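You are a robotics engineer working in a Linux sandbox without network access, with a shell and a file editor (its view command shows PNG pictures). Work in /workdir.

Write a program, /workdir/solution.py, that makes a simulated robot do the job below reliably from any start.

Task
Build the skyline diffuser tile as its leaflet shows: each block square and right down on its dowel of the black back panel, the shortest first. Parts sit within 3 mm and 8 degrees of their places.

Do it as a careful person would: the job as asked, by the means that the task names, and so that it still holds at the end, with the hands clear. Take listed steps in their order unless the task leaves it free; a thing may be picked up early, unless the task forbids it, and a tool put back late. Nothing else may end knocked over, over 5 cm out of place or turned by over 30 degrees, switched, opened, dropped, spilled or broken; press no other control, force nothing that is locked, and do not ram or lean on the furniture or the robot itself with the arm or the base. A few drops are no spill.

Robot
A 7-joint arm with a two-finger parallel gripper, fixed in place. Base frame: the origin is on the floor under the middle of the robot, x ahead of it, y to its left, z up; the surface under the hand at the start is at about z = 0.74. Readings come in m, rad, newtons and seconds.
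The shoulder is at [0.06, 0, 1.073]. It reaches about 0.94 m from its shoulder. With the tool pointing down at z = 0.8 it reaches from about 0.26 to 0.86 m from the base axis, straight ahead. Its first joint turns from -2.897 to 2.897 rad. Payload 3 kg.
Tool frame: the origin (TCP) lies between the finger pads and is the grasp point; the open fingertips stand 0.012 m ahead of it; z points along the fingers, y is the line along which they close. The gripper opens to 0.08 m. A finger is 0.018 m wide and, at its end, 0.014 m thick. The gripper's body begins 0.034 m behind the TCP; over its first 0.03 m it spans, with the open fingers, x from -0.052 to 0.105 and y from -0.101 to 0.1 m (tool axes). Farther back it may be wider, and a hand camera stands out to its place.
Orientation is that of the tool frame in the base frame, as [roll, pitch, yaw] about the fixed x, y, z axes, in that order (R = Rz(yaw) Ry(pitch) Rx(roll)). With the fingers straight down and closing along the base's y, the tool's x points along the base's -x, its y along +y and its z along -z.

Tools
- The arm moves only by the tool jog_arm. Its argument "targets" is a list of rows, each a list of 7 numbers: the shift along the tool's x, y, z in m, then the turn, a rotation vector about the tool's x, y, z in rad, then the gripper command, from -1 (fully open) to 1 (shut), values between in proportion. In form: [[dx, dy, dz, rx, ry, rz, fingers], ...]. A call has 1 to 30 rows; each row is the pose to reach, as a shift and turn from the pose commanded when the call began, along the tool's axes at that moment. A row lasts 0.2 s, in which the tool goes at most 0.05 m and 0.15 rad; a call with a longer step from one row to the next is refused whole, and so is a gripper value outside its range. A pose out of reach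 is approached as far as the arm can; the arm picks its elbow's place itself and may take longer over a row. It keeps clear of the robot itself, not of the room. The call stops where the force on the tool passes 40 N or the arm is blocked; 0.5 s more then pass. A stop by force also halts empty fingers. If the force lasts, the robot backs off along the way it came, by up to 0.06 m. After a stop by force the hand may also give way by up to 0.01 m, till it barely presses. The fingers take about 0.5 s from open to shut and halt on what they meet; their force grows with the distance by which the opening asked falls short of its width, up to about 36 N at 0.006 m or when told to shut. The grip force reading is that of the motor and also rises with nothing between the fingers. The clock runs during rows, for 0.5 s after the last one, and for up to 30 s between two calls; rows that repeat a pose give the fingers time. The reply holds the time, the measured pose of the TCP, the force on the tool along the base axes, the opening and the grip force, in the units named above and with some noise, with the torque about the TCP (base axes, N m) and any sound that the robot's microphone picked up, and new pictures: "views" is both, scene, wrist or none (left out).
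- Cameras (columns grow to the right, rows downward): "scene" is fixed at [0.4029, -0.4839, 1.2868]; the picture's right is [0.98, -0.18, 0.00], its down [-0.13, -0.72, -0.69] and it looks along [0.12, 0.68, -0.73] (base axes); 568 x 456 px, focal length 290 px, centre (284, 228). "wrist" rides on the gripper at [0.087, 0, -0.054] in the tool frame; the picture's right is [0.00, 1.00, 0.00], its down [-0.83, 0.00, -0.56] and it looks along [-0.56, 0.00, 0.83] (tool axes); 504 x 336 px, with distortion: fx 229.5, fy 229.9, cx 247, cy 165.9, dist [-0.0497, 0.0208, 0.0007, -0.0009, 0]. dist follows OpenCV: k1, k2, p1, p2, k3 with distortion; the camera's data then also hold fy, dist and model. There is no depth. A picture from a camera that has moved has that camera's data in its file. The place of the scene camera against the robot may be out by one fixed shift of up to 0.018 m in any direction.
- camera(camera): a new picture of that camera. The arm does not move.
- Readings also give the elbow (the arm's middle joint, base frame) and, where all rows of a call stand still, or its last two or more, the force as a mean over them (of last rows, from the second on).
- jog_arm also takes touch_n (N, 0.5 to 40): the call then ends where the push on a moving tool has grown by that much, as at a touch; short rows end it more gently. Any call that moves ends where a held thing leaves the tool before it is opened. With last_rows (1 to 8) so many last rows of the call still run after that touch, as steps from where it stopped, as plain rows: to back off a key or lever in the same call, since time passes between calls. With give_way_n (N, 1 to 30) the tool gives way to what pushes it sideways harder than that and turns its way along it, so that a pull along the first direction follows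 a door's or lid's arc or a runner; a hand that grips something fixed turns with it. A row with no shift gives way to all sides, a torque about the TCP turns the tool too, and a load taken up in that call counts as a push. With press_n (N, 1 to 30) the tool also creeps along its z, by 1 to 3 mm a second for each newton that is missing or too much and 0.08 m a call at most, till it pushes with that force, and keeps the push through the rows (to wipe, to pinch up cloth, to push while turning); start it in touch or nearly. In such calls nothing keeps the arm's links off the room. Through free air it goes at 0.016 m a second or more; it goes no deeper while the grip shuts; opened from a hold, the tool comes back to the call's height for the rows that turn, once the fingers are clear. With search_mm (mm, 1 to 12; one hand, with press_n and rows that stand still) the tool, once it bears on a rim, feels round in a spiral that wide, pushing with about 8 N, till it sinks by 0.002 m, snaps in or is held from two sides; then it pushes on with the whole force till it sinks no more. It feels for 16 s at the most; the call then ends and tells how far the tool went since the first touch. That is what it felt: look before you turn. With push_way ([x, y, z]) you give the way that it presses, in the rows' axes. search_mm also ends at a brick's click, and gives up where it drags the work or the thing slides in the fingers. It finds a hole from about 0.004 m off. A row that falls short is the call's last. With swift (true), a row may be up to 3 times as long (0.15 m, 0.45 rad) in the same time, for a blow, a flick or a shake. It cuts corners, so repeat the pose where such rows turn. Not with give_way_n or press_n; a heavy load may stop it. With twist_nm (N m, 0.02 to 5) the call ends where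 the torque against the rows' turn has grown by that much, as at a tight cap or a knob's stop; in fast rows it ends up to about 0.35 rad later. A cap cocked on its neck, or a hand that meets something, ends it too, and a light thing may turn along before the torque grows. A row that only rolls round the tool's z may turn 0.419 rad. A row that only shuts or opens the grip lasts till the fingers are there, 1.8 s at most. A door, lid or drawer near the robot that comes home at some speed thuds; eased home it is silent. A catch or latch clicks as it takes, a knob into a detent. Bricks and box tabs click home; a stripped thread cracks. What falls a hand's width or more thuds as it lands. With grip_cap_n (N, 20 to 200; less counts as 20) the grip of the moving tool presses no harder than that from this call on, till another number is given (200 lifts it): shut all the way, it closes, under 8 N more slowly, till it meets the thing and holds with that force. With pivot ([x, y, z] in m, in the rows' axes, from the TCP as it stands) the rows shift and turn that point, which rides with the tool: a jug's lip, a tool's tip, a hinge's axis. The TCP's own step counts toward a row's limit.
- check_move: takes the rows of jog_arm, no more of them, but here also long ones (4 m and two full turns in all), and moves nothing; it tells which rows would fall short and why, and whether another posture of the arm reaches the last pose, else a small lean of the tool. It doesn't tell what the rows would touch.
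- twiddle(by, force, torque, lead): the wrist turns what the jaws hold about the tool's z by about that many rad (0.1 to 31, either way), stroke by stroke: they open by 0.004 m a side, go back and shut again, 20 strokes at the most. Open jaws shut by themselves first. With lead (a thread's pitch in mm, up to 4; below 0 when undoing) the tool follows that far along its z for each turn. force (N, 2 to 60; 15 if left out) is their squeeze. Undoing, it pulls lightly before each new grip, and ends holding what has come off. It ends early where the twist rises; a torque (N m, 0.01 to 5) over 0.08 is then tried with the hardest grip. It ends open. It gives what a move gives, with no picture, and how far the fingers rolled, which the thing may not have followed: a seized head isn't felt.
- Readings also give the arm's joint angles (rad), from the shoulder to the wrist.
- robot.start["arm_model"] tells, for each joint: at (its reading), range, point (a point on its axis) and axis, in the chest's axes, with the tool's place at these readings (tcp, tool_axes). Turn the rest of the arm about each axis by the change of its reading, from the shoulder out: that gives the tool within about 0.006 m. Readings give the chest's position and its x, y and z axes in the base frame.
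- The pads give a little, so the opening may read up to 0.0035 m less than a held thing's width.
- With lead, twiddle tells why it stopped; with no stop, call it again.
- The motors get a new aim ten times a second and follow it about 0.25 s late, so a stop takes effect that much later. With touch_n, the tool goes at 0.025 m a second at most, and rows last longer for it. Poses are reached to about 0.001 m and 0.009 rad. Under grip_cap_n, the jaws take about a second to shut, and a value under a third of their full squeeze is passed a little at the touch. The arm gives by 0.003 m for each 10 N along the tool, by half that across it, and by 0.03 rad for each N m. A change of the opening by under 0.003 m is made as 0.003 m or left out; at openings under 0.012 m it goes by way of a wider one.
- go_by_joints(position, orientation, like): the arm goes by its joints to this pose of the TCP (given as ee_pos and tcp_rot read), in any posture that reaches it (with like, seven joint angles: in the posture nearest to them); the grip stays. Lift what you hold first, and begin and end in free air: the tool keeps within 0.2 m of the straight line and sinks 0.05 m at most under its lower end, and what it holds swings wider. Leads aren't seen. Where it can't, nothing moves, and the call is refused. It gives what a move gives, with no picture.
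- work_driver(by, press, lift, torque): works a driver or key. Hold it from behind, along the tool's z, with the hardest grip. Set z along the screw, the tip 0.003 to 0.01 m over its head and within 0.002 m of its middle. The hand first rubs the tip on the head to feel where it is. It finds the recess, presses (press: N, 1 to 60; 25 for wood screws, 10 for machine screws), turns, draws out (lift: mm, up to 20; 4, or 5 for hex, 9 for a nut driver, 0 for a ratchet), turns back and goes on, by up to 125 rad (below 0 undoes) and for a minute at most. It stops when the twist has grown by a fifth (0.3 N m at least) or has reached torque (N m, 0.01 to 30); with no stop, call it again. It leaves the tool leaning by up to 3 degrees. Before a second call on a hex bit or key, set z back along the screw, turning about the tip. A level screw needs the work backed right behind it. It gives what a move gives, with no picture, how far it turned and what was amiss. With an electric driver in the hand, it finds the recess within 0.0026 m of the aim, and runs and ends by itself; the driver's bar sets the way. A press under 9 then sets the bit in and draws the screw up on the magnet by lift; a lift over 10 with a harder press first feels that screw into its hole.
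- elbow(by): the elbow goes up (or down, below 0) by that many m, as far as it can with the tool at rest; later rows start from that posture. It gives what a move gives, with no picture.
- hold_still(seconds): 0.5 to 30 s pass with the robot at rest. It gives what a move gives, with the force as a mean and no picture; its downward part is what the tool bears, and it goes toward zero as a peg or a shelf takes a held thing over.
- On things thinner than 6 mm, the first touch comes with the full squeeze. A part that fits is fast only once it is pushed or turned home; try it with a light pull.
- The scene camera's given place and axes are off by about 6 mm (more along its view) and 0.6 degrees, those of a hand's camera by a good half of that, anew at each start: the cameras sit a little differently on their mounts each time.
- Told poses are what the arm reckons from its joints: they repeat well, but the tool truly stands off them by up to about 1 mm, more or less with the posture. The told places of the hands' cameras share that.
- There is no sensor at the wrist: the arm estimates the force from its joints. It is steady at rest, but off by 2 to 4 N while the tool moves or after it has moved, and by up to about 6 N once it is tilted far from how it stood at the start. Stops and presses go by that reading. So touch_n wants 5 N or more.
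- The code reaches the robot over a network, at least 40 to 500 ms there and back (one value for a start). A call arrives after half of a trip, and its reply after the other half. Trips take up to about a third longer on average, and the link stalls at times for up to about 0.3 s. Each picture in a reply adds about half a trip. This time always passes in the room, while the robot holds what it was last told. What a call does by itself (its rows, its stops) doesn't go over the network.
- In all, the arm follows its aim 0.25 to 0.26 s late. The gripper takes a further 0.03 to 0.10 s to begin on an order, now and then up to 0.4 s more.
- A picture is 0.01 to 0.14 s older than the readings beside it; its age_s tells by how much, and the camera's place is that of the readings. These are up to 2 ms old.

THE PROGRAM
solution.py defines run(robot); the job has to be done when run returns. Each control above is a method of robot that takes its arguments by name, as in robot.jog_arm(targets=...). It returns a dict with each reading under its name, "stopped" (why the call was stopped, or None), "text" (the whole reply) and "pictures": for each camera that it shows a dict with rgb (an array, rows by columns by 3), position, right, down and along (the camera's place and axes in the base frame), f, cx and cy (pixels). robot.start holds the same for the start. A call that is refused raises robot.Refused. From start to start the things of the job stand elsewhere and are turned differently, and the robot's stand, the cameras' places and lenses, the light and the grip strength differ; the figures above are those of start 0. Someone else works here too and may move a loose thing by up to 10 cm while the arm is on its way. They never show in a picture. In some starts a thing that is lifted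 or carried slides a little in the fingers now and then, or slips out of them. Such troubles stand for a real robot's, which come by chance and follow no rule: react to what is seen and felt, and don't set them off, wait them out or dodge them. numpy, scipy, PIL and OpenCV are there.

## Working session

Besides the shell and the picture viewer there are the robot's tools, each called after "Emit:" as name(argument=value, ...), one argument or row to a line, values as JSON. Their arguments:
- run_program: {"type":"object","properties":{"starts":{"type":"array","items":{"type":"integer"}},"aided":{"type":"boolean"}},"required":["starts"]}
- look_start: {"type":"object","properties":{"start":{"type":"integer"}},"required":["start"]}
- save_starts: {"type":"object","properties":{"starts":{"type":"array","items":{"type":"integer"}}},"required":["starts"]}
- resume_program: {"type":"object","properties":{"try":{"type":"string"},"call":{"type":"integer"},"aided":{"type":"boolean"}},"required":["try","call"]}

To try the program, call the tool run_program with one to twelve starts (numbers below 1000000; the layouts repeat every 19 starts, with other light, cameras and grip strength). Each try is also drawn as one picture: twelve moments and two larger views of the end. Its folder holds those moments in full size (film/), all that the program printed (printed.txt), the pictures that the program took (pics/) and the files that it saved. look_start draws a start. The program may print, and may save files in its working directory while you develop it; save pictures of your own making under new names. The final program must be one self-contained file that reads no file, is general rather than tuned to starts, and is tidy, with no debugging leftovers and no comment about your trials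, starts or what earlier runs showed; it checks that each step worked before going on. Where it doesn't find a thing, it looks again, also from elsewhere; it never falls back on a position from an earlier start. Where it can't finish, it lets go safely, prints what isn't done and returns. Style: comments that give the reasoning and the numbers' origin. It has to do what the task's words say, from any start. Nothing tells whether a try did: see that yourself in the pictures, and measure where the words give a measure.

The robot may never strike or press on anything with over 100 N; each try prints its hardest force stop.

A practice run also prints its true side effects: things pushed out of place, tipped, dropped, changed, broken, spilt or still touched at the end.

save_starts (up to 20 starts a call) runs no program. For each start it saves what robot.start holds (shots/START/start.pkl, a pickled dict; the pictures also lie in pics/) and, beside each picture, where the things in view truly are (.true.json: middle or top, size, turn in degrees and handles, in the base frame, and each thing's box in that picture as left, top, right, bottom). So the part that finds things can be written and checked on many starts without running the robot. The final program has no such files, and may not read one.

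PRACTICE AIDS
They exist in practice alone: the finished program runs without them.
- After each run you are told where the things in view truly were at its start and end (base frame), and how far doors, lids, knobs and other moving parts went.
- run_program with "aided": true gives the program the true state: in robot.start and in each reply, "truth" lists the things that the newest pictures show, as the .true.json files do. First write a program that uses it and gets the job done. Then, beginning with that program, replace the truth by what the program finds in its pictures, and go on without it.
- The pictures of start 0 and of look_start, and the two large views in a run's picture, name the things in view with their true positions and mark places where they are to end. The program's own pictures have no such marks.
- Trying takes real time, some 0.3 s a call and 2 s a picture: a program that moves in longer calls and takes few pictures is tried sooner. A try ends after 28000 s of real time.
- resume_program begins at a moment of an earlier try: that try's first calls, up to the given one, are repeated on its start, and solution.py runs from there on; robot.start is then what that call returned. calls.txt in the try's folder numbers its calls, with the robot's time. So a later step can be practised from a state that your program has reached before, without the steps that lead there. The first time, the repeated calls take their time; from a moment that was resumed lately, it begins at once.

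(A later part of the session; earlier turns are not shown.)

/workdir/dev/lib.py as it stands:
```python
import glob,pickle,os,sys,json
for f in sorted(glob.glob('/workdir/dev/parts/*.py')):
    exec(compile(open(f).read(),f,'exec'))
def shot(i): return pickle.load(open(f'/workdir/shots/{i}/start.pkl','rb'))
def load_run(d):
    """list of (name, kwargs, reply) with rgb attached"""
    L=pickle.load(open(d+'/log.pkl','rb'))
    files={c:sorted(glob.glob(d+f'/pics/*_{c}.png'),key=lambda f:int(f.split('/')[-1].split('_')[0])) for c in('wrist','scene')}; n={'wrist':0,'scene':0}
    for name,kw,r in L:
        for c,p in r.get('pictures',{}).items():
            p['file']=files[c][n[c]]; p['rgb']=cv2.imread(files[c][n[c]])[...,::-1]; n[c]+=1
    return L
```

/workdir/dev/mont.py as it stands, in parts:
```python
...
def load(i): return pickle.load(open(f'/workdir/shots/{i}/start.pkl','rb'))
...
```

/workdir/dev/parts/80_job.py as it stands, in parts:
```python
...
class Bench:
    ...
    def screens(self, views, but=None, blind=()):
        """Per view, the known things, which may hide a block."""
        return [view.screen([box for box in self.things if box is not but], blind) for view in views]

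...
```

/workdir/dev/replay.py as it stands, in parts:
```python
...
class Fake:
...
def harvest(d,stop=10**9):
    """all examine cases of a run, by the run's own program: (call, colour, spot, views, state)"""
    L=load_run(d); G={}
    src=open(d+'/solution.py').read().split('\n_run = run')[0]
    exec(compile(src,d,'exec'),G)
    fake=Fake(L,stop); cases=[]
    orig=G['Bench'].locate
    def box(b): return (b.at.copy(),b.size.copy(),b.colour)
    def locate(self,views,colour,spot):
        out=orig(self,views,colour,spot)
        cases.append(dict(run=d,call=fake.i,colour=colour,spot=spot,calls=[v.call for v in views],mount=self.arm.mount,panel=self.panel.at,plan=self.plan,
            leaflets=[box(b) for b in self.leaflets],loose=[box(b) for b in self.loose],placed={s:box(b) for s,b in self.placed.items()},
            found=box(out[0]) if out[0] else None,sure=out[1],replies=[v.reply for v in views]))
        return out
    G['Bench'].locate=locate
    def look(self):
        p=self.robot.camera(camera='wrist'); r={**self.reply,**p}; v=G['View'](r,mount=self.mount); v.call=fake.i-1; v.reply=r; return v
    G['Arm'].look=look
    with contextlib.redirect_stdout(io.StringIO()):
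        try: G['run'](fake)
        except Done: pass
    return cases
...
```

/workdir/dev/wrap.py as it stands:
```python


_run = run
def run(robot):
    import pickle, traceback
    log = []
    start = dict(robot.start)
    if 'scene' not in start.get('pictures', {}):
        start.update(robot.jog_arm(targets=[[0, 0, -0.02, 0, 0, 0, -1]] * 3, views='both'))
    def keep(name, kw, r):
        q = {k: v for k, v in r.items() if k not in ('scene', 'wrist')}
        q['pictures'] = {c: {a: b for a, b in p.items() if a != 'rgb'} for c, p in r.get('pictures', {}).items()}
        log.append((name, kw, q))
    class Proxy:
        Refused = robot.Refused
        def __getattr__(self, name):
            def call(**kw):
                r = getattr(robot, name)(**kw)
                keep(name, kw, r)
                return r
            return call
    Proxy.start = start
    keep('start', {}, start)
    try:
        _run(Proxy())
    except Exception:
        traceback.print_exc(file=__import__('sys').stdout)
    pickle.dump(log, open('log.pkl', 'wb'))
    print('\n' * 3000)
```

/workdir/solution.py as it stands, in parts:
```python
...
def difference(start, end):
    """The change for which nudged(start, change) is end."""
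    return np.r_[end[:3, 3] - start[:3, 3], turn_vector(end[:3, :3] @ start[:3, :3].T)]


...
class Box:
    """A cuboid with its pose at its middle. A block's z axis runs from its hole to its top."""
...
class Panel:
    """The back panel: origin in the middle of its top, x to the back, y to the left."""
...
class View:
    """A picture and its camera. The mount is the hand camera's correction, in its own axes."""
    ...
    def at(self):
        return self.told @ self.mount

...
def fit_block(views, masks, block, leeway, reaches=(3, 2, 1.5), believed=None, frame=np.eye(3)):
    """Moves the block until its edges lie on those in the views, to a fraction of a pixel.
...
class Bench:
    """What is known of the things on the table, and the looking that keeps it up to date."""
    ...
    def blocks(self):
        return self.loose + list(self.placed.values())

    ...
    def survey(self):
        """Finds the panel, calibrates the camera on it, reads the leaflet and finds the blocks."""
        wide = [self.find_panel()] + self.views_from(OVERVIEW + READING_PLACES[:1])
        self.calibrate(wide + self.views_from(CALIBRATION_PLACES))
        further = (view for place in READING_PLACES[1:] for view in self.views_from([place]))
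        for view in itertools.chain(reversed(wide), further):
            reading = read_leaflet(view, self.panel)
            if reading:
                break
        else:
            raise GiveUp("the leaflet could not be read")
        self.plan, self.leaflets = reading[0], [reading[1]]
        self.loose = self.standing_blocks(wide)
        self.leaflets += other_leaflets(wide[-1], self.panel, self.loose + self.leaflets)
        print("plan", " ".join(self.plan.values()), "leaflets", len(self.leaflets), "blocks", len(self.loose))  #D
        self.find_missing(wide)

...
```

```bash
cd /workdir/dev; export OMP_NUM_THREADS=1 OPENBLAS_NUM_THREADS=1; cat > t35.py <<'E'
# replay with the run's own program; at each sight / measure_placed / is_gone / survey also evaluate the current code
from replay import *
import lib
def conv(b): return Box(b.at.copy(),b.size,b.colour)
def mirror(B):
    n=Bench(None); n.panel=Panel(B.panel.at); n.plan=B.plan; n.leaflets=[conv(b) for b in B.leaflets]; n.loose=[conv(b) for b in B.loose]; n.placed={s:conv(b) for s,b in B.placed.items()}; n.down=set(B.down); return n
def mv(vs): return [View(v.reply,mount=v.mount) for v in vs]
out=[]
for a in sys.argv[2:]:
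    d,*stop=a.split(':'); L=load_run(d); G={}
    exec(compile(open(d+'/solution.py').read().split('\n_run = run')[0],d,'exec'),G)
    fake=Fake(L,int(stop[0]) if stop else 10**9); last=[]
    def look(self):
        p=self.robot.camera(camera='wrist'); r={**self.reply,**p}; v=G['View'](r,mount=self.mount); v.reply=r; last[:]=[v]; return v
    G['Arm'].look=look
    def grab(f,*a):
        s=io.StringIO()
        with contextlib.redirect_stdout(s): r=f(*a)
        return r,s.getvalue().strip()
    o1=G['Bench'].measure_placed
    def mp(self,views,slot):
        n=mirror(self); _,new=grab(n.measure_placed,mv(views),slot); r,old=grab(o1,self,views,slot); out.append(('placed%d'%len(views),d[-4:],fake.i,old,new)); return r
    G['Bench'].measure_placed=mp
    o2=G['Bench'].is_gone
    def ig(self,views,block):
        n=mirror(self); nb=n.loose[self.loose.index(block)]; rn,new=grab(n.is_gone,mv(views),nb); r,old=grab(o2,self,views,block); out.append(('gone',d[-4:],fake.i,(r,old),(rn,new))); return r
    G['Bench'].is_gone=ig
    o3=G['Builder'].sight
    def si(self,block):
        n=mirror(self.bench); nb=n.blocks[self.bench.blocks.index(block)]; before=block.at.copy(); s=io.StringIO()
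        try:
            with contextlib.redirect_stdout(s): o3(self,block)
        finally:
            v=mv(last); f,sh=fit_block(v,n.screens(v,nb),nb,[0.003,0.003,0,0,0,0.05],(6,4,2,1.5))
            out.append(('sight',d[-4:],fake.i,s.getvalue().split('\n')[0],(difference(before,f.at)*1000)[[0,1,2,5]],sh))
    G['Builder'].sight=si
    o4=G['Bench'].standing_blocks
    def sb(self,views):
        n=mirror(self); rn,new=grab(n.standing_blocks,mv(views)); r,old=grab(o4,self,views); out.append(('standing',d[-4:],fake.i,[(b.colour,b.centre) for b in r],[(b.colour,b.centre) for b in rn],new)); return r
    G['Bench'].standing_blocks=sb
    with contextlib.redirect_stdout(io.StringIO()):
        try: G['run'](fake)
        except Done: pass
pickle.dump(out,open(sys.argv[1],'wb'))
E
R=../runs/020_start; (python3 t35.py /tmp/r0.pkl ${R}1014:700 ${R}1007 ${R}1009 ${R}1011 ${R}1012 ${R}1015 & python3 t35.py /tmp/r1.pkl ${R}1008:420 ${R}1013 ${R}1018 ${R}1010 ${R}1016 ${R}1017; wait) 2>&1 | tail
cat > s35.py <<'E'
import pickle,re,numpy as np
np.set_printoptions(suppress=True,linewidth=200,precision=2)
O=pickle.load(open('/tmp/r0.pkl','rb'))+pickle.load(open('/tmp/r1.pkl','rb'))
def nums(l): return [float(x) for x in re.findall(r'-?\d+\.?\d*',l)]
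P=lambda a:np.percentile(a,[0,5,50,95,100],axis=0).T.round(2).tolist()
for k in('placed1','placed2'):
    R=[o for o in O if o[0]==k]; A=np.array([nums(o[3]) for o in R]); B=np.array([nums(o[4]) for o in R])
    for n,X in(('old',A),('new',B)): print(k,n,len(X),'z,yaw,shown,share',P(X[:,[4,5,6,7]]))
    for o,b in zip(R,B):
        if b[-1]<0.6 or abs(b[4])>1.8 or abs(b[5])>45: print('   ',o[1],o[2],o[3][7:],'|',o[4][14:])
R=[o for o in O if o[0]=='sight']; A=np.array([nums(o[3]) for o in R]); B=np.array([np.r_[o[4],o[5]] for o in R])
print('sight',len(R),'share',P(A[:,-1]),P(B[:,-1]),'diff',P(abs(A-B)[:,[0,1,3]]))
for o in O:
    if o[0]=='gone' and (o[3][0] or o[4][0]): print(o[1:])
    if o[0]=='standing' and (len(o[3])!=len(o[4]) or 0<len(o[3])<10): print(o[1],o[2],'standing',len(o[3]),len(o[4]),[(c,p) for c,p in o[4] if all(np.linalg.norm(p-q)>0.01 for _,q in o[3])],[(c,p) for c,p in o[3] if all(np.linalg.norm(p-q)>0.01 for _,q in o[4])])
E
python3 s35.py | cut -c1-220
```

```text
placed1 old 114 z,yaw,shown,share [[-2.0, -1.54, -1.0, -0.17, 0.9], [-13.1, -9.24, -0.55, 9.43, 18.1], [0.15, 0.25, 0.8, 1.0, 1.0], [0.67, 0.8, 0.97, 1.0, 1.0]]
placed1 new 114 z,yaw,shown,share [[-1.8, -1.5, -1.0, -0.17, 0.9], [-13.1, -8.58, -1.4, 9.22, 18.1], [0.41, 0.41, 0.86, 1.0, 1.0], [0.7, 0.83, 0.97, 1.0, 1.0]]
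placed2 old 230 z,yaw,shown,share [[-2.5, -1.65, -0.4, 0.65, 7.3], [-61.9, -13.42, -0.7, 16.8, 47.8], [0.0, 0.02, 0.47, 2.0, 2.0], [0.15, 0.37, 0.94, 1.0, 1.0]]
placed2 new 230 z,yaw,shown,share [[-2.4, -1.6, -0.5, 0.6, 18.0], [-53.6, -16.4, -2.3, 15.26, 37.1], [0.0, 0.03, 0.69, 2.0, 2.0], [0.2, 0.35, 0.93, 1.0, 1.0]]
    1014 541 (0, 0) [  0.4  -0.1   0.3 -61.9] shown 0.50 share 0.35 | [  0.7  -0.2   0.1 -53.6] shown 0.75 share 0.38
    1014 541 (1, 2) [-0.  -0.  -1.3 16.4] shown 0.07 share 0.45 | [-0.  -0.  -1.3 16.4] shown 0.06 share 0.45
    1014 541 (1, 3) [ 0.   0.   0.5 -2. ] shown 0.02 share 0.40 | [-0.1  0.1  0.6  2. ] shown 0.03 share 0.55
    1014 681 (1, 2) [-0.  -0.  -0.9 11.1] shown 0.07 share 0.45 | [-0.  -0.  -0.9 11.1] shown 0.06 share 0.45
    1014 681 (1, 3) [-0.1  0.1  0.1 -0.4] shown 0.02 share 0.45 | [-0.2  0.1  0.1  0.7] shown 0.03 share 0.55
    1007 255 (1, 2) [-0.2 -0.4 -1.9 45.3] shown 0.06 share 0.65 | [-0.  -0.  -1.9 17.3] shown 0.06 share 0.45
    1007 338 (1, 2) [-0.2 -0.8  0.5 20.5] shown 0.03 share 0.75 | [-0.  -0.  -0.1  9.4] shown 0.04 share 0.40
    1007 560 (1, 2) [-0.   0.  -0.6 -5.1] shown 0.00 share 0.20 | [-0.   0.  -0.6 -5.7] shown 0.00 share 0.25
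    1009 438 (1, 2) [ 0.   0.   1.  -8.8] shown 0.00 share 0.25 | [ 0.   0.   1.  -9.6] shown 0.00 share 0.30
    1011 292 (1, 2) [-0.1 -0.1 -0.5 -6.8] shown 0.08 share 0.50 | [-0.  -0.  -0.6 -1.3] shown 0.06 share 0.45
    1011 292 (0, 1) [ 0.3  0.1 -1.6  6.8] shown 0.27 share 0.98 | [ 0.5  0.5 -2.2 -4.1] shown 0.47 share 0.99
    1011 458 (1, 2) [ 0.  -0.   1.  -4.1] shown 0.00 share 0.25 | [ 0.  -0.   1.  -4.1] shown 0.00 share 0.25
    1011 458 (1, 1) [-0.  -0.7 -2.  -7.3] shown 0.17 share 0.97 | [ -0.   -0.8  -2.  -10.5] shown 0.47 share 0.84
    1012 298 (1, 2) [ 0.  -0.   0.2 -0.1] shown 0.00 share 0.20 | [ 0.  -0.   0.2 -0.1] shown 0.00 share 0.20
    1015 342 (1, 2) [  0.   -0.    0.7 -20.4] shown 0.00 share 0.25 | [  0.   -0.    0.8 -27.2] shown 0.00 share 0.30
    1008 249 (0, 3) [ 0.  -0.1 -2.  -3.9] shown 2.00 share 0.92 | [-0.  -0.1 -2.  -5.3] shown 1.34 share 0.93
    1008 391 (0, 0) [ 0.6 -0.2 -1.2 -3.2] shown 0.51 share 0.49 | [ 0.6 -0.2 -1.2 -7.3] shown 0.65 share 0.55
    1008 391 (1, 2) [  0.2   0.1   7.3 -18.7] shown 0.46 share 0.17 | [ -0.    0.2  18.  -46.6] shown 0.72 share 0.25
    1008 391 (0, 1) [ 1.  -0.3 -0.4 -2.3] shown 1.44 share 0.40 | [ 1.  -0.3 -0.4 -2.3] shown 1.93 share 0.35
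    1008 391 (1, 3) [-0.   0.  -2.3 16.8] shown 0.03 share 0.35 | [-0.   0.  -2.2 15.2] shown 0.09 share 0.33
    1008 391 (0, 3) [  0.3  -0.6  -2.5 -10.8] shown 2.00 share 0.51 | [  0.2  -0.6  -2.3 -12.7] shown 1.34 share 0.56
    1013 742 (1, 2) [-0.  -0.  -0.8  7.4] shown 0.09 share 0.45 | [-0.  -0.  -0.8  7.4] shown 0.08 share 0.45
    1013 869 (1, 2) [-0.1  0.2 -0.8 -5.5] shown 0.08 share 0.50 | [ -0.   -0.   -0.7 -12.4] shown 0.06 share 0.45
    1013 975 (1, 2) [ 0.   0.   0.1 -3.2] shown 0.00 share 0.20 | [ 0.   0.   0.1 -3.2] shown 0.00 share 0.20
    1018 600 (1, 2) [ 0.   0.   1.8 10.2] shown 0.00 share 0.20 | [ 0.   0.   1.8 10.2] shown 0.00 share 0.20
    1018 600 (0, 1) [ 0.2  0.1 -1.4 -4.2] shown 0.27 share 0.98 | [ 0.6  0.9 -2.4 -6. ] shown 0.45 share 0.99
    1010 324 (1, 2) [ 0.   0.   0.1 -0.7] shown 0.00 share 0.20 | [ 0.   0.   0.1 -1.1] shown 0.00 share 0.25
    1010 324 (0, 1) [-0.2 -0.1 -1.4 -3.2] shown 0.27 share 1.00 | [-0.1  0.2 -1.9 -2.1] shown 0.50 share 0.96
    1016 288 (1, 2) [ 0.1 -0.2  0.2  3. ] shown 0.01 share 0.40 | [-0.  -0.  -0.3 24.4] shown 0.01 share 0.35
    1017 287 (1, 2) [ 0.  -0.   1.2 -1.8] shown 0.00 share 0.15 | [0.  0.  1.1 5.6] shown 0.00 share 0.20
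sight 478 share [0.19, 0.59, 0.86, 1.0, 1.0] [0.19, 0.59, 0.86, 1.0, 1.0] diff [[0.0, 0.0, 0.02, 0.05, 0.05], [0.0, 0.0, 0.02, 0.05, 0.12], [0.0, 0.0, 0.03, 0.05, 2.72]]
1014 166 standing 1 1 [] []
1014 214 standing 1 1 [] []
1007 47 standing 1 1 [] []
1007 261 standing 1 1 [] []
('1007', 280, (np.True_, 'gone? brown [0.619 0.167 0.784] 0.44 3.5'), (np.True_, 'gone? brown [0.619 0.167 0.784] 0.43 3.54'))
('1007', 363, (np.True_, 'gone? brown [0.617 0.163 0.784] 0.42 3.03'), (np.True_, 'gone? brown [0.617 0.163 0.784] 0.43 3.04'))
1009 30 standing 6 6 [] []
1009 30 standing 1 1 [] []
1013 83 standing 1 0 [] [('white', array([0.92, 0.58, 0.75]))]
1013 170 standing 1 1 [] []
1013 298 standing 1 1 [] []
('1013', 319, (np.True_, 'gone? orange [0.286 0.477 0.762] 0.42 2.92'), (np.True_, 'gone? orange [0.286 0.477 0.762] 0.41 2.97'))
('1013', 382, (np.True_, 'gone? teal [0.301 0.344 0.769] 0.32 0.93'), (np.True_, 'gone? teal [0.301 0.344 0.769] 0.31 0.93'))
1013 451 standing 1 1 [] []
1013 875 standing 1 1 [] []
1018 118 standing 1 1 [] []
1018 473 standing 1 1 [] []
```

```bash
cd /workdir/dev; ls; wc -l parts/*; cat build.sh final.sh
```

```text
benches.pkl
brief.sh
build.sh
cases
cfg.py
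cs.py
drop.py
e.py
edit1.py
exp_base.py
final.sh
geo.py
held.pkl
judge.py
lib.py
m.py
mont.py
parts
parts_before_tidy
parts_v2
pics.py
plans.py
replay.py
s35.py
stats.py
sum31.py
t1.py
t10.py
t11.py
t12.py
t13.py
t14.py
t15.py
t2.py
t20.py
t21.py
t22.py
t23.py
t24.py
t25.py
t26.py
t27.py
t3.py
t30.py
t31.py
t32.py
t33.py
t34.py
t35.py
t4.py
t5.py
t6.py
t7.py
t8.py
t9.py
tr.py
unw.py
wrap.py
x_survey.py
   94 parts/10_head.py
  171 parts/20_geometry.py
  192 parts/30_view.py
  121 parts/40_panel.py
   92 parts/45_leaflet.py
  202 parts/50_blocks.py
  136 parts/60_arm.py
  127 parts/70_plan.py
  744 parts/80_job.py
 1879 total
#!/bin/sh
cd /workdir/dev; cat parts/*.py "$@" wrap.py > ../solution.py; python3 -m py_compile ../solution.py
#!/bin/sh
cd /workdir/dev; cat parts/*.py | grep -v '#D$' | python3 -c "import sys; print(sys.stdin.read().rstrip())" > ../solution.py; python3 -m py_compile ../solution.py; rm -rf ../__pycache__
```

```bash
cd /workdir/dev; cat parts/10_head.py parts/20*.py
```

```text
"""Builds the skyline diffuser tile.

The program finds the back panel, calibrates the hand camera on it and reads the colour plan
from the leaflet. Then it takes the blocks, shortest first. Each is looked at before the grip,
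measured in the hand over its dowel, lowered by feel past its neighbours, pressed down and
checked in a picture. A block that has been moved or dropped is searched for again, and stood
up if it has fallen over.

Lengths are in m, angles in rad, forces in N. Poses are 4 x 4 matrices in the base frame.
"""
import itertools
from contextlib import suppress
from dataclasses import dataclass
from functools import cached_property

import cv2
import numpy as np
from scipy.ndimage import gaussian_filter1d, maximum_filter, uniform_filter
from scipy.optimize import linear_sum_assignment
from scipy.spatial.transform import Rotation

# --- The kit: the measured sizes and colours of its parts. Where they stand is found by camera. ---
SIDE = 0.040                    # every block is 40 mm square
HEIGHTS = {"white": 0.028, "orange": 0.043, "teal": 0.058, "grey": 0.073, "brown": 0.088}
PANEL = np.array([0.101, 0.224, 0.012])     # front to back, left to right, thickness
LABEL = np.array([0.008, 0.060])            # the yellow FRONT label, at the front edge
CLAMP = np.array([0.026, 0.028, 0.026])     # holds each end of the panel; bolt head included
PITCH = 0.041                   # between dowels, which leaves 1 mm between blocks
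DOWEL = np.array([0.008, 0.008, 0.014])
SLOTS = list(itertools.product(range(2), range(5)))     # (row from the front, column from the left)
LEAFLET = np.array([0.10, 0.42, 0.297])     # the depth of its stand, and an A3 sheet
LEAFLET_LEAN = 0.45
DRAWING_SCALE = 0.335           # the drawing FROM ABOVE, against the real panel
DRAWING_HEIGHT = 0.063          # of its middle over the table
DRAWING_ASIDE = 0.151           # from its middle to the sheet's

# Colours as (brightness, red over green, blue over green), all logarithms and all relative to
# the wooden table in the same picture, which cancels the light and the camera's colour cast.
# Per colour: a face that looks up, a face that looks sideways, and the spread about them.
TONES = {
    "white": ((0.35, -0.15, 0.28), (-0.40, -0.02, 0.12), (0.35, 0.07, 0.10)),
    "orange": ((-0.30, 0.45, -0.35), (-1.00, 0.58, -0.65), (0.45, 0.15, 0.35)),
    "teal": ((-0.43, -0.85, 0.35), (-1.00, -0.75, 0.24), (0.50, 0.28, 0.20)),
    "grey": ((-0.22, -0.18, 0.37), (-0.75, -0.09, 0.26), (0.30, 0.07, 0.10)),
    "brown": ((-0.74, 0.13, 0.12), (-1.20, 0.19, -0.03), (0.32, 0.08, 0.15)),
}
# The same for the printed colours, relative to the paper round them.
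PRINTED = {"white": (-0.26, 0.01, -0.05), "orange": (-0.89, 0.63, -0.49), "teal": (-1.06, -0.57, 0.03),
           "grey": (-0.83, -0.01, 0.04), "brown": (-1.24, 0.24, -0.14)}
PRINT_SPREAD = np.array([0.15, 0.12, 0.15])

# --- The robot, from its description. ---
TABLE = 0.74                    # the work surface; checked against the pictures of the panel
SHOULDER = np.array([0.06, 0.0, 1.073])
FULLY_OPEN = 0.08
FINGERTIP = 0.012               # ahead of the TCP
CAMERA = np.array([0.087, 0.0, -0.054])     # in the tool frame
CAMERA_SLANT = 0.595            # between the camera's view and the fingers
UP = np.array([0.0, 0.0, 1.0])

# --- How the work is done. ---
OPENINGS = (0.068, 0.052)       # to take a block: 14 or 6 mm to spare on each side
RELEASE = 0.047                 # to let go of it between its neighbours
APPROACH = 0.09                 # above a grip: there the fingers clear the tallest block
TOUCH = 10                      # the force reading is off by up to 6 N while the arm moves
SEATED = 0.0018                 # how far above the panel a block may measure; the task allows 3 mm
SQUARE = 0.045                  # how far it may be turned; by then a corner fills the 1 mm gap
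SURE = 0.3                      # the least certainty for a block; a perfect match would give 1
CELL = 0.003                    # of the grid on which blocks are looked for; about 1.5 px from afar
PATIENCE = 14                   # steps without a new block on the panel; one fall can take five

# Places for the hand as (x, y, z, yaw, lean) in the frame of the panel, once that is found.
# From 0.38 m up, a picture takes in about 0.9 m by 0.6 m of the table.
OVERVIEW = ((-0.06, 0.11, 0.38, 0, 0.33), (-0.06, -0.18, 0.38, 0, 0.33))
OUTSKIRTS = ((-0.2, 0.05, 0.38, 0, 0.45), (-0.2, -0.3, 0.38, 0, 0.45), (0, -0.35, 0.38, 0, 0.1),
             (0, 0.1, 0.38, 0, 0.1))
# A leaflet is looked for behind the panel first, then to its sides.
READING_PLACES = ((0.06, -0.10, 0.24, 0, -0.1), (0.06, -0.2, 0.3, 0, -0.1), (0.06, 0.05, 0.3, 0, -0.2),
                  (0, 0, 0.3, 1.5, -0.4), (0, 0, 0.3, -1.5, -0.4))
# Two views of the tile, so that a low block hidden by a tall one in one shows in the other.
TILE_PLACES = ((-0.06, 0.05, 0.21, 0, 0.3), (-0.09, -0.05, 0.21, 0, 0.15))
# Turning the hand shows the camera's sideways errors; tipping it shows the one along the fingers.
CALIBRATION_PLACES = ((0, 0.04, 0.14, -np.pi / 2, 0), (-0.07, 0, 0.14, 0, -0.3), (0, 0, 0.14, 0, 0.3),
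                      (0, -0.04, 0.14, np.pi / 2, 0))


class Setback(Exception):
    """A step did not work out; the block is looked for again and taken afresh."""


class GiveUp(Exception):
    """The job cannot be finished."""


# ------------------------------------------------------------------------------ geometry

def pose(position=(0, 0, 0), axes=np.eye(3)):
    matrix = np.eye(4)
    matrix[:3, :3], matrix[:3, 3] = axes, position
    return matrix


def turn(vector):
    return Rotation.from_rotvec(vector).as_matrix()


def turn_vector(axes):
    return Rotation.from_matrix(axes).as_rotvec()


def apply(matrix, points):
    return np.asarray(points) @ matrix[:3, :3].T + matrix[:3, 3]


def shifted(matrix, shift):
    return pose(matrix[:3, 3] + shift, matrix[:3, :3])


def nudged(matrix, change):
    """The pose shifted by change[:3] and turned about its origin by change[3:], in base axes."""
    return pose(matrix[:3, 3] + change[:3], turn(change[3:6]) @ matrix[:3, :3])


def difference(start, end):
    """The change for which nudged(start, change) is end."""
    return np.r_[end[:3, 3] - start[:3, 3], turn_vector(end[:3, :3] @ start[:3, :3].T)]


def unit(vectors):
    return vectors / (np.linalg.norm(vectors, axis=-1, keepdims=True) + 1e-12)


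def wrap(angle, period=2 * np.pi):
    return (angle + period / 2) % period - period / 2


def heading(vector):
    return np.arctan2(vector[..., 1], vector[..., 0])


def lattice(*axes):
    """All combinations of the given values, one to a row."""
    return np.stack(np.meshgrid(*axes, indexing="ij"), -1).reshape(-1, len(axes))


def compass(count, span=2 * np.pi):
    """Level unit vectors, evenly spread over the span."""
    return turn(np.outer(np.arange(count) * span / count, UP))[:, :, 0]


def pointing_down(yaw, lean=0.0):
    """Tool axes: fingers down, the camera looking towards yaw, tipped further down by lean."""
    return turn(yaw * UP) @ turn([0, np.pi + lean, 0])


QUARTER_TURNS = [pose(axes=turn(k * np.pi / 2 * UP)) for k in range(4)]


class Box:
    """A cuboid with its pose at its middle. A block's z axis runs from its hole to its top."""

    def __init__(self, at, size, colour=None):
        self.at, self.size, self.colour = at, np.asarray(size, float), colour

    @property
    def centre(self):
        return self.at[:3, 3]

    @property
    def axes(self):
        return self.at[:3, :3]

    @property
    def corners(self):
        return apply(self.at, lattice(*[(-0.5, 0.5)] * 3) * self.size)

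    @property
    def top(self):
        return self.corners[:, 2].max()

    @property
    def tilt(self):
        return np.arccos(np.clip(self.axes[2, 2], -1, 1))

    def moved_to(self, at):
        return Box(at, self.size, self.colour)

    def distance(self, points):
        """From each point to the surface; below zero inside."""
        excess = np.abs((points - self.centre) @ self.axes) - self.size / 2
        return np.linalg.norm(np.maximum(excess, 0), axis=-1) + np.minimum(excess.max(-1), 0)


def block_at(colour, at):
    return Box(at, (SIDE, SIDE, HEIGHTS[colour]), colour)


def clearances(poses, parts, obstacles):
    """For each pose of the parts and each obstacle, the gap between them; below 0 if they meet.

    Two boxes are apart if their shadows on some axis are. Their six own axes and the nine
    directions across one edge of each are all that need to be tried.
    """
    at = poses[:, None] @ np.array([part.at for part in parts])
    half = np.array([part.size for part in parts]) / 2
    gaps = np.zeros((len(poses), len(obstacles)))
    for k, box in enumerate(obstacles):
        gap = box.distance(at[..., :3, 3]) - np.linalg.norm(half, axis=1)
        near = np.nonzero(gap < 0.04)       # for the others this rough figure will do
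        centres = (at[near][:, None, :3, 3] - box.centre) @ box.axes
        axes = box.axes.T @ at[near][:, :3, :3]
        own = np.swapaxes(axes, 1, 2)
        across = unit(np.cross(own[:, :, None], np.eye(3)) + 1e-8)      # for parallel edges any direction will do
        tried = np.concatenate([np.broadcast_to(np.eye(3), own.shape), own, across.reshape(-1, 9, 3)], axis=1)
        gap[near] = (abs(np.sum(tried * centres, -1)) - abs(tried) @ box.size / 2
                     - np.sum(abs(tried @ axes) * half[near[1], None], -1)).max(-1)
        gaps[:, k] = gap.min(1)
    return gaps


class Panel:
    """The back panel: origin in the middle of its top, x to the back, y to the left."""

    def __init__(self, at):
        self.at = at
        self.yaw = heading(at[:, 0])
        self.top = at[2, 3]

    def point(self, x, y, z=0.0):
        return apply(self.at, [x, y, z])

    def foot(self, slot):
        return self.point((slot[0] - 0.5) * PITCH, (2 - slot[1]) * PITCH)

    def box(self, centre, size):
        return Box(pose(centre, self.at[:3, :3]), size)

    @property
    def board(self):
        return self.box(self.point(0, 0, -PANEL[2] / 2), PANEL)

    @property
    def table(self):
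        return self.box(self.point(0, 0, -PANEL[2] - 0.5), (4, 4, 1))

    @property
    def clamps(self):
        # A clamp stands on the table and overlaps the panel's end by 5 mm.
        y = PANEL[1] / 2 - 0.005 + CLAMP[1] / 2
        return [self.box(self.point(0, side * y, CLAMP[2] / 2 - PANEL[2]), CLAMP) for side in (-1, 1)]

    def dowel(self, slot):
        return self.box(self.foot(slot) + UP * DOWEL[2] / 2, DOWEL)

    def seated(self, slot, colour):
        return block_at(colour, pose(self.foot(slot) + UP * HEIGHTS[colour] / 2, self.at[:3, :3]))


def finger_points(opening, side):
    """Points on a finger in the tool frame: 18 mm wide, 14 mm thick at its end, thicker above."""
    sections = ((FINGERTIP, 0.009, 0.014), (-0.008, 0.0095, 0.019), (-0.034, 0.0105, 0.027))
    return np.array([[x * half_width, side * (opening / 2 + y * thickness), z]
                     for z, half_width, thickness in sections for x in (-1, 0, 1) for y in (0, 0.5, 1)])
```

```bash
cd /workdir/dev; cat parts/60_arm.py parts/70_plan.py
```

```text
# ------------------------------------------------------------------------------ the arm

def azimuth(position):
    """The direction in which the arm points to reach a position."""
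    return heading(position - SHOULDER)


def twist(at):
    """The hand's yaw against the arm's direction, counted as the last joint can turn it.

    That joint's range lets the hand turn from about -120 to +210 degrees.
    """
    yaw = heading(at[..., :3, 1]) - np.pi / 2
    return wrap(yaw - azimuth(at[..., :3, 3]) - np.pi / 4) + np.pi / 4


def way(start, end, step, angle):
    """Poses along a straight line, at most step and angle apart, starting and ending gently."""
    yaws = [twist(at) + azimuth(at[:3, 3]) for at in (start, end)]
    leans = [turn(-yaw * UP) @ at[:3, :3] for yaw, at in zip(yaws, (start, end))]
    shift, spin = end[:3, 3] - start[:3, 3], yaws[1] - yaws[0]
    tip = turn_vector(leans[1] @ leans[0].T)
    # The eased pace peaks at 1.5 times its mean.
    count = int(1.5 * max(np.linalg.norm(shift) / step, (abs(spin) + np.linalg.norm(tip)) / angle)) + 1
    shares = [s * s * (3 - 2 * s) for s in np.arange(1, count + 1) / count]
    return [pose(start[:3, 3] + s * shift, turn((yaws[0] + s * spin) * UP) @ turn(s * tip) @ leans[0])
            for s in shares]


class Arm:
    """Moves the tool to poses in the base frame, and notices when a held block is lost."""

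    def __init__(self, robot):
        self.robot = robot
        self.reply = robot.start
        self.aim = self.tool        # rows count from the commanded pose, so that is kept track of
        self.opening = FULLY_OPEN
        self.holding = False
        self.mount = np.eye(4)

    @property
    def tool(self):
        return tool_pose(self.reply)

    def rows(self, poses):
        """The poses as rows for jog_arm."""
        rows, before = [], np.zeros(3)
        for at in poses:
            step = np.linalg.inv(self.aim) @ at
            spin = turn_vector(step[:3, :3])
            # Past half a turn the vector has to grow on, or the hand would go back the other way.
            before = min(spin, spin - 2 * np.pi * unit(spin), key=lambda vector: np.linalg.norm(vector - before))
            rows.append(np.r_[step[:3, 3], before, 1 - 2 * self.opening / FULLY_OPEN].tolist())
        return rows

    def jog(self, poses, **options):
        """Runs through the poses. Returns False if the hand met something on the way."""
        for first in range(0, len(poses), 20):      # a call takes 30 rows at most
            part = poses[first:first + 20]
            self.reply = self.robot.jog_arm(targets=self.rows(part), **options)
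            short = "out of reach" in self.reply["text"]
            self.aim = self.tool if self.reply["stopped"] or short else part[-1]
            if self.holding and self.reply["width"] < SIDE / 2:
                self.holding = False
                raise Setback("the block slipped out of the fingers")
            if short:
                raise Setback("a pose was out of reach")
            if self.reply["stopped"]:
                return False
        return True

    def move(self, poses):
        """A move that should meet nothing; two rows at rest let the arm catch up with its aim."""
        if not self.jog(poses + poses[-1:] * 2):
            raise Setback("a move was stopped: " + self.reply["stopped"])

    def go(self, *targets):
        """A brisk move through free air, from one target to the next."""
        step = 0.035 if self.holding else 0.045     # a row may go 0.05 m and turn 0.15 rad
        self.move([at for start, end in zip((self.aim,) + targets, targets) for at in way(start, end, step, 0.14)])
        # Joint friction leaves the tool a little off its aim, any way round. Leaning towards the
        # readings evens that out and keeps the reckoned aim from drifting.
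        self.aim = nudged(self.aim, 0.4 * difference(self.aim, self.tool))
        self.lift_elbow()

    def glide(self, target):
        """A slow move next to other things. It takes out the error that the readings show."""
        self.move(way(self.aim, nudged(self.aim, difference(self.tool, target)), 0.015, 0.05))

    def rise(self, by):
        self.move(way(self.aim, shifted(self.aim, UP * by), 0.02, 0.05))

    def feel(self, shifts, force=TOUCH, step=0.0025):
        """A slow move through shifts from the present aim. Returns False if it ends at a touch."""
        shifts = np.r_[np.zeros((1, 3)), np.atleast_2d(shifts)]
        poses = [shifted(self.aim, shift) for start, end in zip(shifts, shifts[1:])
                 for shift in np.linspace(start, end, int(np.linalg.norm(end - start) / step) + 2)[1:]]
        return self.jog(poses + poses[-1:], touch_n=force)

    def set_fingers(self, opening):
        self.opening, self.holding = opening, False
        self.jog([self.aim] * 3)        # the fingers take 0.5 s

    def lift_elbow(self):
        """The elbow drifts aside as the arm works, and the third joint winds up with it."""
        if abs(self.reply["joint angles"][2]) > 0.4:
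            self.reply = self.robot.elbow(by=0.3)

    def unwind(self):
        """Brings an arm that has wound itself up back to its plain posture, high over the table."""
        # The third and fifth joints are near 0 in that posture; 1.3 is about half way to their stops.
        if max(abs(self.reply["joint angles"][joint]) for joint in (2, 4)) < 1.3:
            return
        with suppress(Setback):     # the hand may swing wide on this way, so it rises first if it can
            self.rise(max(TABLE + 0.35 - self.aim[2, 3], 0))
        yaw = azimuth(self.tool[:3, 3])
        with suppress(self.robot.Refused):
            self.reply = self.robot.go_by_joints(position=(turn(yaw * UP) @ (0.45, 0, TABLE + 0.4)).tolist(),
                                                 orientation=[np.pi, 0, float(wrap(yaw + np.pi))],
                                                 like=[float(yaw), 0, 0, 2, 0, 1.3, 0])
            self.aim = self.tool
        print("  unwound", np.round(self.reply["joint angles"], 1))  #D

    def can_reach(self, *targets):
        """Whether the arm can go through these poses, one after the other, from where it is."""
        poses = [at for start, end in zip((self.aim,) + targets, targets) for at in way(start, end, 1.0, 1.5)]
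        with suppress(self.robot.Refused):      # more turning in all than can be checked
            return "would fall short" not in self.robot.check_move(targets=self.rows(poses))["text"]
        return False

    def look(self):
        """A view from the hand camera."""
        picture = self.robot.camera(camera="wrist")
        return View({**self.reply, **picture}, mount=self.mount)


# ------------------------------------------------------------------------------ planning grips

def hand_parts(opening):
    """The hand as boxes in the tool frame, from the robot's description and its pictures."""
    spans = [((-0.052, 0.052), (-0.102, 0.102), (-0.10, -0.034)),       # the gripper's body
             ((0.052, 0.106), (-0.025, 0.025), (-0.08, -0.034)),        # the camera on its stalk
             ((-0.065, 0.065), (-0.065, 0.065), (-0.30, -0.10))]        # the wrist
    for side in (-1, 1):
        for thickness, along in ((0.015, (-0.002, FINGERTIP)), (0.026, (-0.034, -0.002))):
            spans.append(((-0.0095, 0.0095), sorted(side * (opening / 2 + np.array([0, thickness]))), along))
    return [Box(pose(np.mean(span, 1)), np.ptp(span, axis=1)) for span in np.array(spans)]


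def stretch(poses):
    """How far the wrist would be from the shoulder. The arm's links add up to 0.719 m.

    The wrist lies 0.207 m behind the TCP and 0.088 m aside, at best towards the shoulder.
    """
    along = poses[..., :3, 2]
    flange = poses[..., :3, 3] - 0.207 * along - SHOULDER
    ahead = np.sum(flange * along, -1)
    return np.hypot(ahead, np.linalg.norm(flange - ahead[..., None] * along, axis=-1) - 0.088)


def strain(poses):
    """The cost of tool poses for the arm: leaning, stretching, folding, or turning the hand far round.

    The elbow folds no further than to a stretch of 0.21 m, and that has to hold on the way up too.
    """
    lean = np.arccos(np.clip(-poses[..., 2, 2], -1, 1))
    turned, far = twist(poses), stretch(poses)
    near = np.min([stretch(pose(UP * rise) @ poses) for rise in (0, 0.06, 0.12)], axis=0)
    # The last 40 to 50 mm before either limit cost more and more. Past a lean of 60 degrees the
    # wrist would come down to the table.
    cost = (lean / 0.5) ** 2 + 0.15 * turned ** 2 + 40 * (np.maximum(far - 0.67, 0) + np.maximum(0.26 - near, 0))
    possible = (lean < 1.06) & (far < 0.713) & (near > 0.22) & (turned > -1.9) & (turned < 3.35)
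    return np.where(possible, cost, np.inf)


def grips(block):
    """The tool's poses in the block's frame that hold two opposite sides, and their costs."""
    # The hand may come from any side in the pads' plane, and grip either end, lightly or deeply.
    tips = np.radians(np.arange(0, 360, 10))
    ends = block.size[2] / 2 - np.array([-0.001, 0.003, 0.010, 0.018])
    poses = np.array([pose((x, 0, z), pointing_down(0, tip))
                      for x, z, tip in lattice((-0.01, 0, 0.01), np.r_[ends, -ends], tips)])
    shape = block.moved_to(np.eye(4))
    poses = poses[clearances(poses, hand_parts(FULLY_OPEN)[:3], [shape])[:, 0] > 0.006]
    pad = lattice(np.linspace(-0.008, 0.008, 5), [0], np.linspace(-0.011, 0.011, 12))
    covered = np.mean(shape.distance(pad @ np.swapaxes(poses[:, :3, :3], 1, 2) + poses[:, None, :3, 3]) < 0, 1)
    # A full pad holds best, but a deep grip hides more of the block from the camera.
    buried = np.maximum(-shape.distance(poses[:, :3, 3]) - 0.012, 0)
    poses, cost = poses[covered > 0.4], (4 * (1 - covered) + 100 * buried)[covered > 0.4]
    return np.concatenate([quarter @ poses for quarter in QUARTER_TURNS]), np.tile(cost, 4)


def presses(block):
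    """As grips, but for the tips of the shut fingers resting on the middle of the uppermost face."""
    top = apply(block.at, FACE_NORMALS[np.argmax(FACE_NORMALS @ block.axes[2])] * block.size / 2)
    poses = []
    for yaw, lean in lattice(np.arange(12) * np.pi / 6, np.arange(-2, 4) * 0.3):
        axes = pointing_down(yaw, lean)
        poses.append(pose(top - axes @ (-0.009 * np.sign(lean), 0, FINGERTIP), axes))       # their lowest edge
    return np.linalg.inv(block.at) @ np.array(poses), np.zeros(len(poses))


@dataclass
class Move:
    """A way to take hold of a block and to bring it to a goal."""
    cost: float
    block: Box
    grip: np.ndarray        # the tool's pose in the block's frame
    opening: float          # of the fingers on the way down to the block
    goal: np.ndarray        # the block's pose at the end
    in_way: list            # loose blocks that have to be cleared away first

    @property
    def ends(self):
        """The tool's poses at the start and at the goal."""
        return [self.block.at @ self.grip, self.goal @ self.grip]


class Planner:
    """Rates the ways to move one block among the other things. A cost of 1 is a lean of 30 degrees."""

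    def __init__(self, bench, block, slot):
        self.bench, self.block = bench, block
        self.fixed = bench.fixed(but=slot)
        self.loose = [other for other in bench.loose if other is not block]

    def rate(self, at, holds, opening):
        """The cost of each hold with the block at a pose, and which loose blocks are in its way."""
        tools = at @ holds
        # A grip off the block's middle has to bear its weight with the pads' twist.
        cost = strain(tools) + 60 * np.linalg.norm((tools[:, :3, 3] - at[:3, 3])[:, :2], axis=1)
        in_way = np.zeros((len(tools), len(self.loose)), bool)
        some = np.flatnonzero(cost < np.inf)
        gaps = clearances(tools[some], hand_parts(opening), self.fixed + self.loose)
        # Fixed things are known to about 1 mm and loose ones to 2 or 3, so the hand needs 2.5 and
        # 5 mm of room, and likes 15. Clearing a block away costs more than any awkward grip.
        in_way[some] = gaps[:, len(self.fixed):] < 0.005
        cost[some] += np.sum(np.clip(1 - gaps / 0.015, 0, 1) ** 2, 1) + 15 * in_way[some].sum(1)
        cost[some[gaps[:, :len(self.fixed)].min(1) < 0.0025]] = np.inf
        # Things that are not part of the kit are known only as places where no table was seen.
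        cost[some] += np.minimum(40 * self.bench.overhang(tools[some]), 3)
        return cost, in_way

    def moves(self, goals, pressing):
        """Moves to the goals, given as (pose, cost), with the block gripped or just pressed on."""
        block = self.block
        holds, cost = presses(block) if pressing else grips(block)
        *openings, release = (0, 0, 0) if pressing else (*OPENINGS, RELEASE)
        # A wide opening forgives more, a narrow one fits between things.
        wide, narrow = (self.rate(block.at, holds, opening) for opening in openings)
        use_wide = wide[0] < narrow[0] + 0.5
        cost = cost + np.where(use_wide, wide[0], narrow[0] + 0.5)
        in_way = np.where(use_wide[:, None], wide[1], narrow[1])
        some = np.flatnonzero(cost < np.inf)
        for goal, goal_cost in goals:       # the best 25 for each leave enough to fall back on
            there, in_way_there = self.rate(goal, holds[some], release)
            total = cost[some] + there + goal_cost
            for k in np.argsort(total)[:25]:
                if total[k] < np.inf:
                    yield Move(total[k], block, holds[some[k]], openings[not use_wide[some[k]]], goal,
                               list(itertools.compress(self.loose, in_way[some[k]] | in_way_there[k])))
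```

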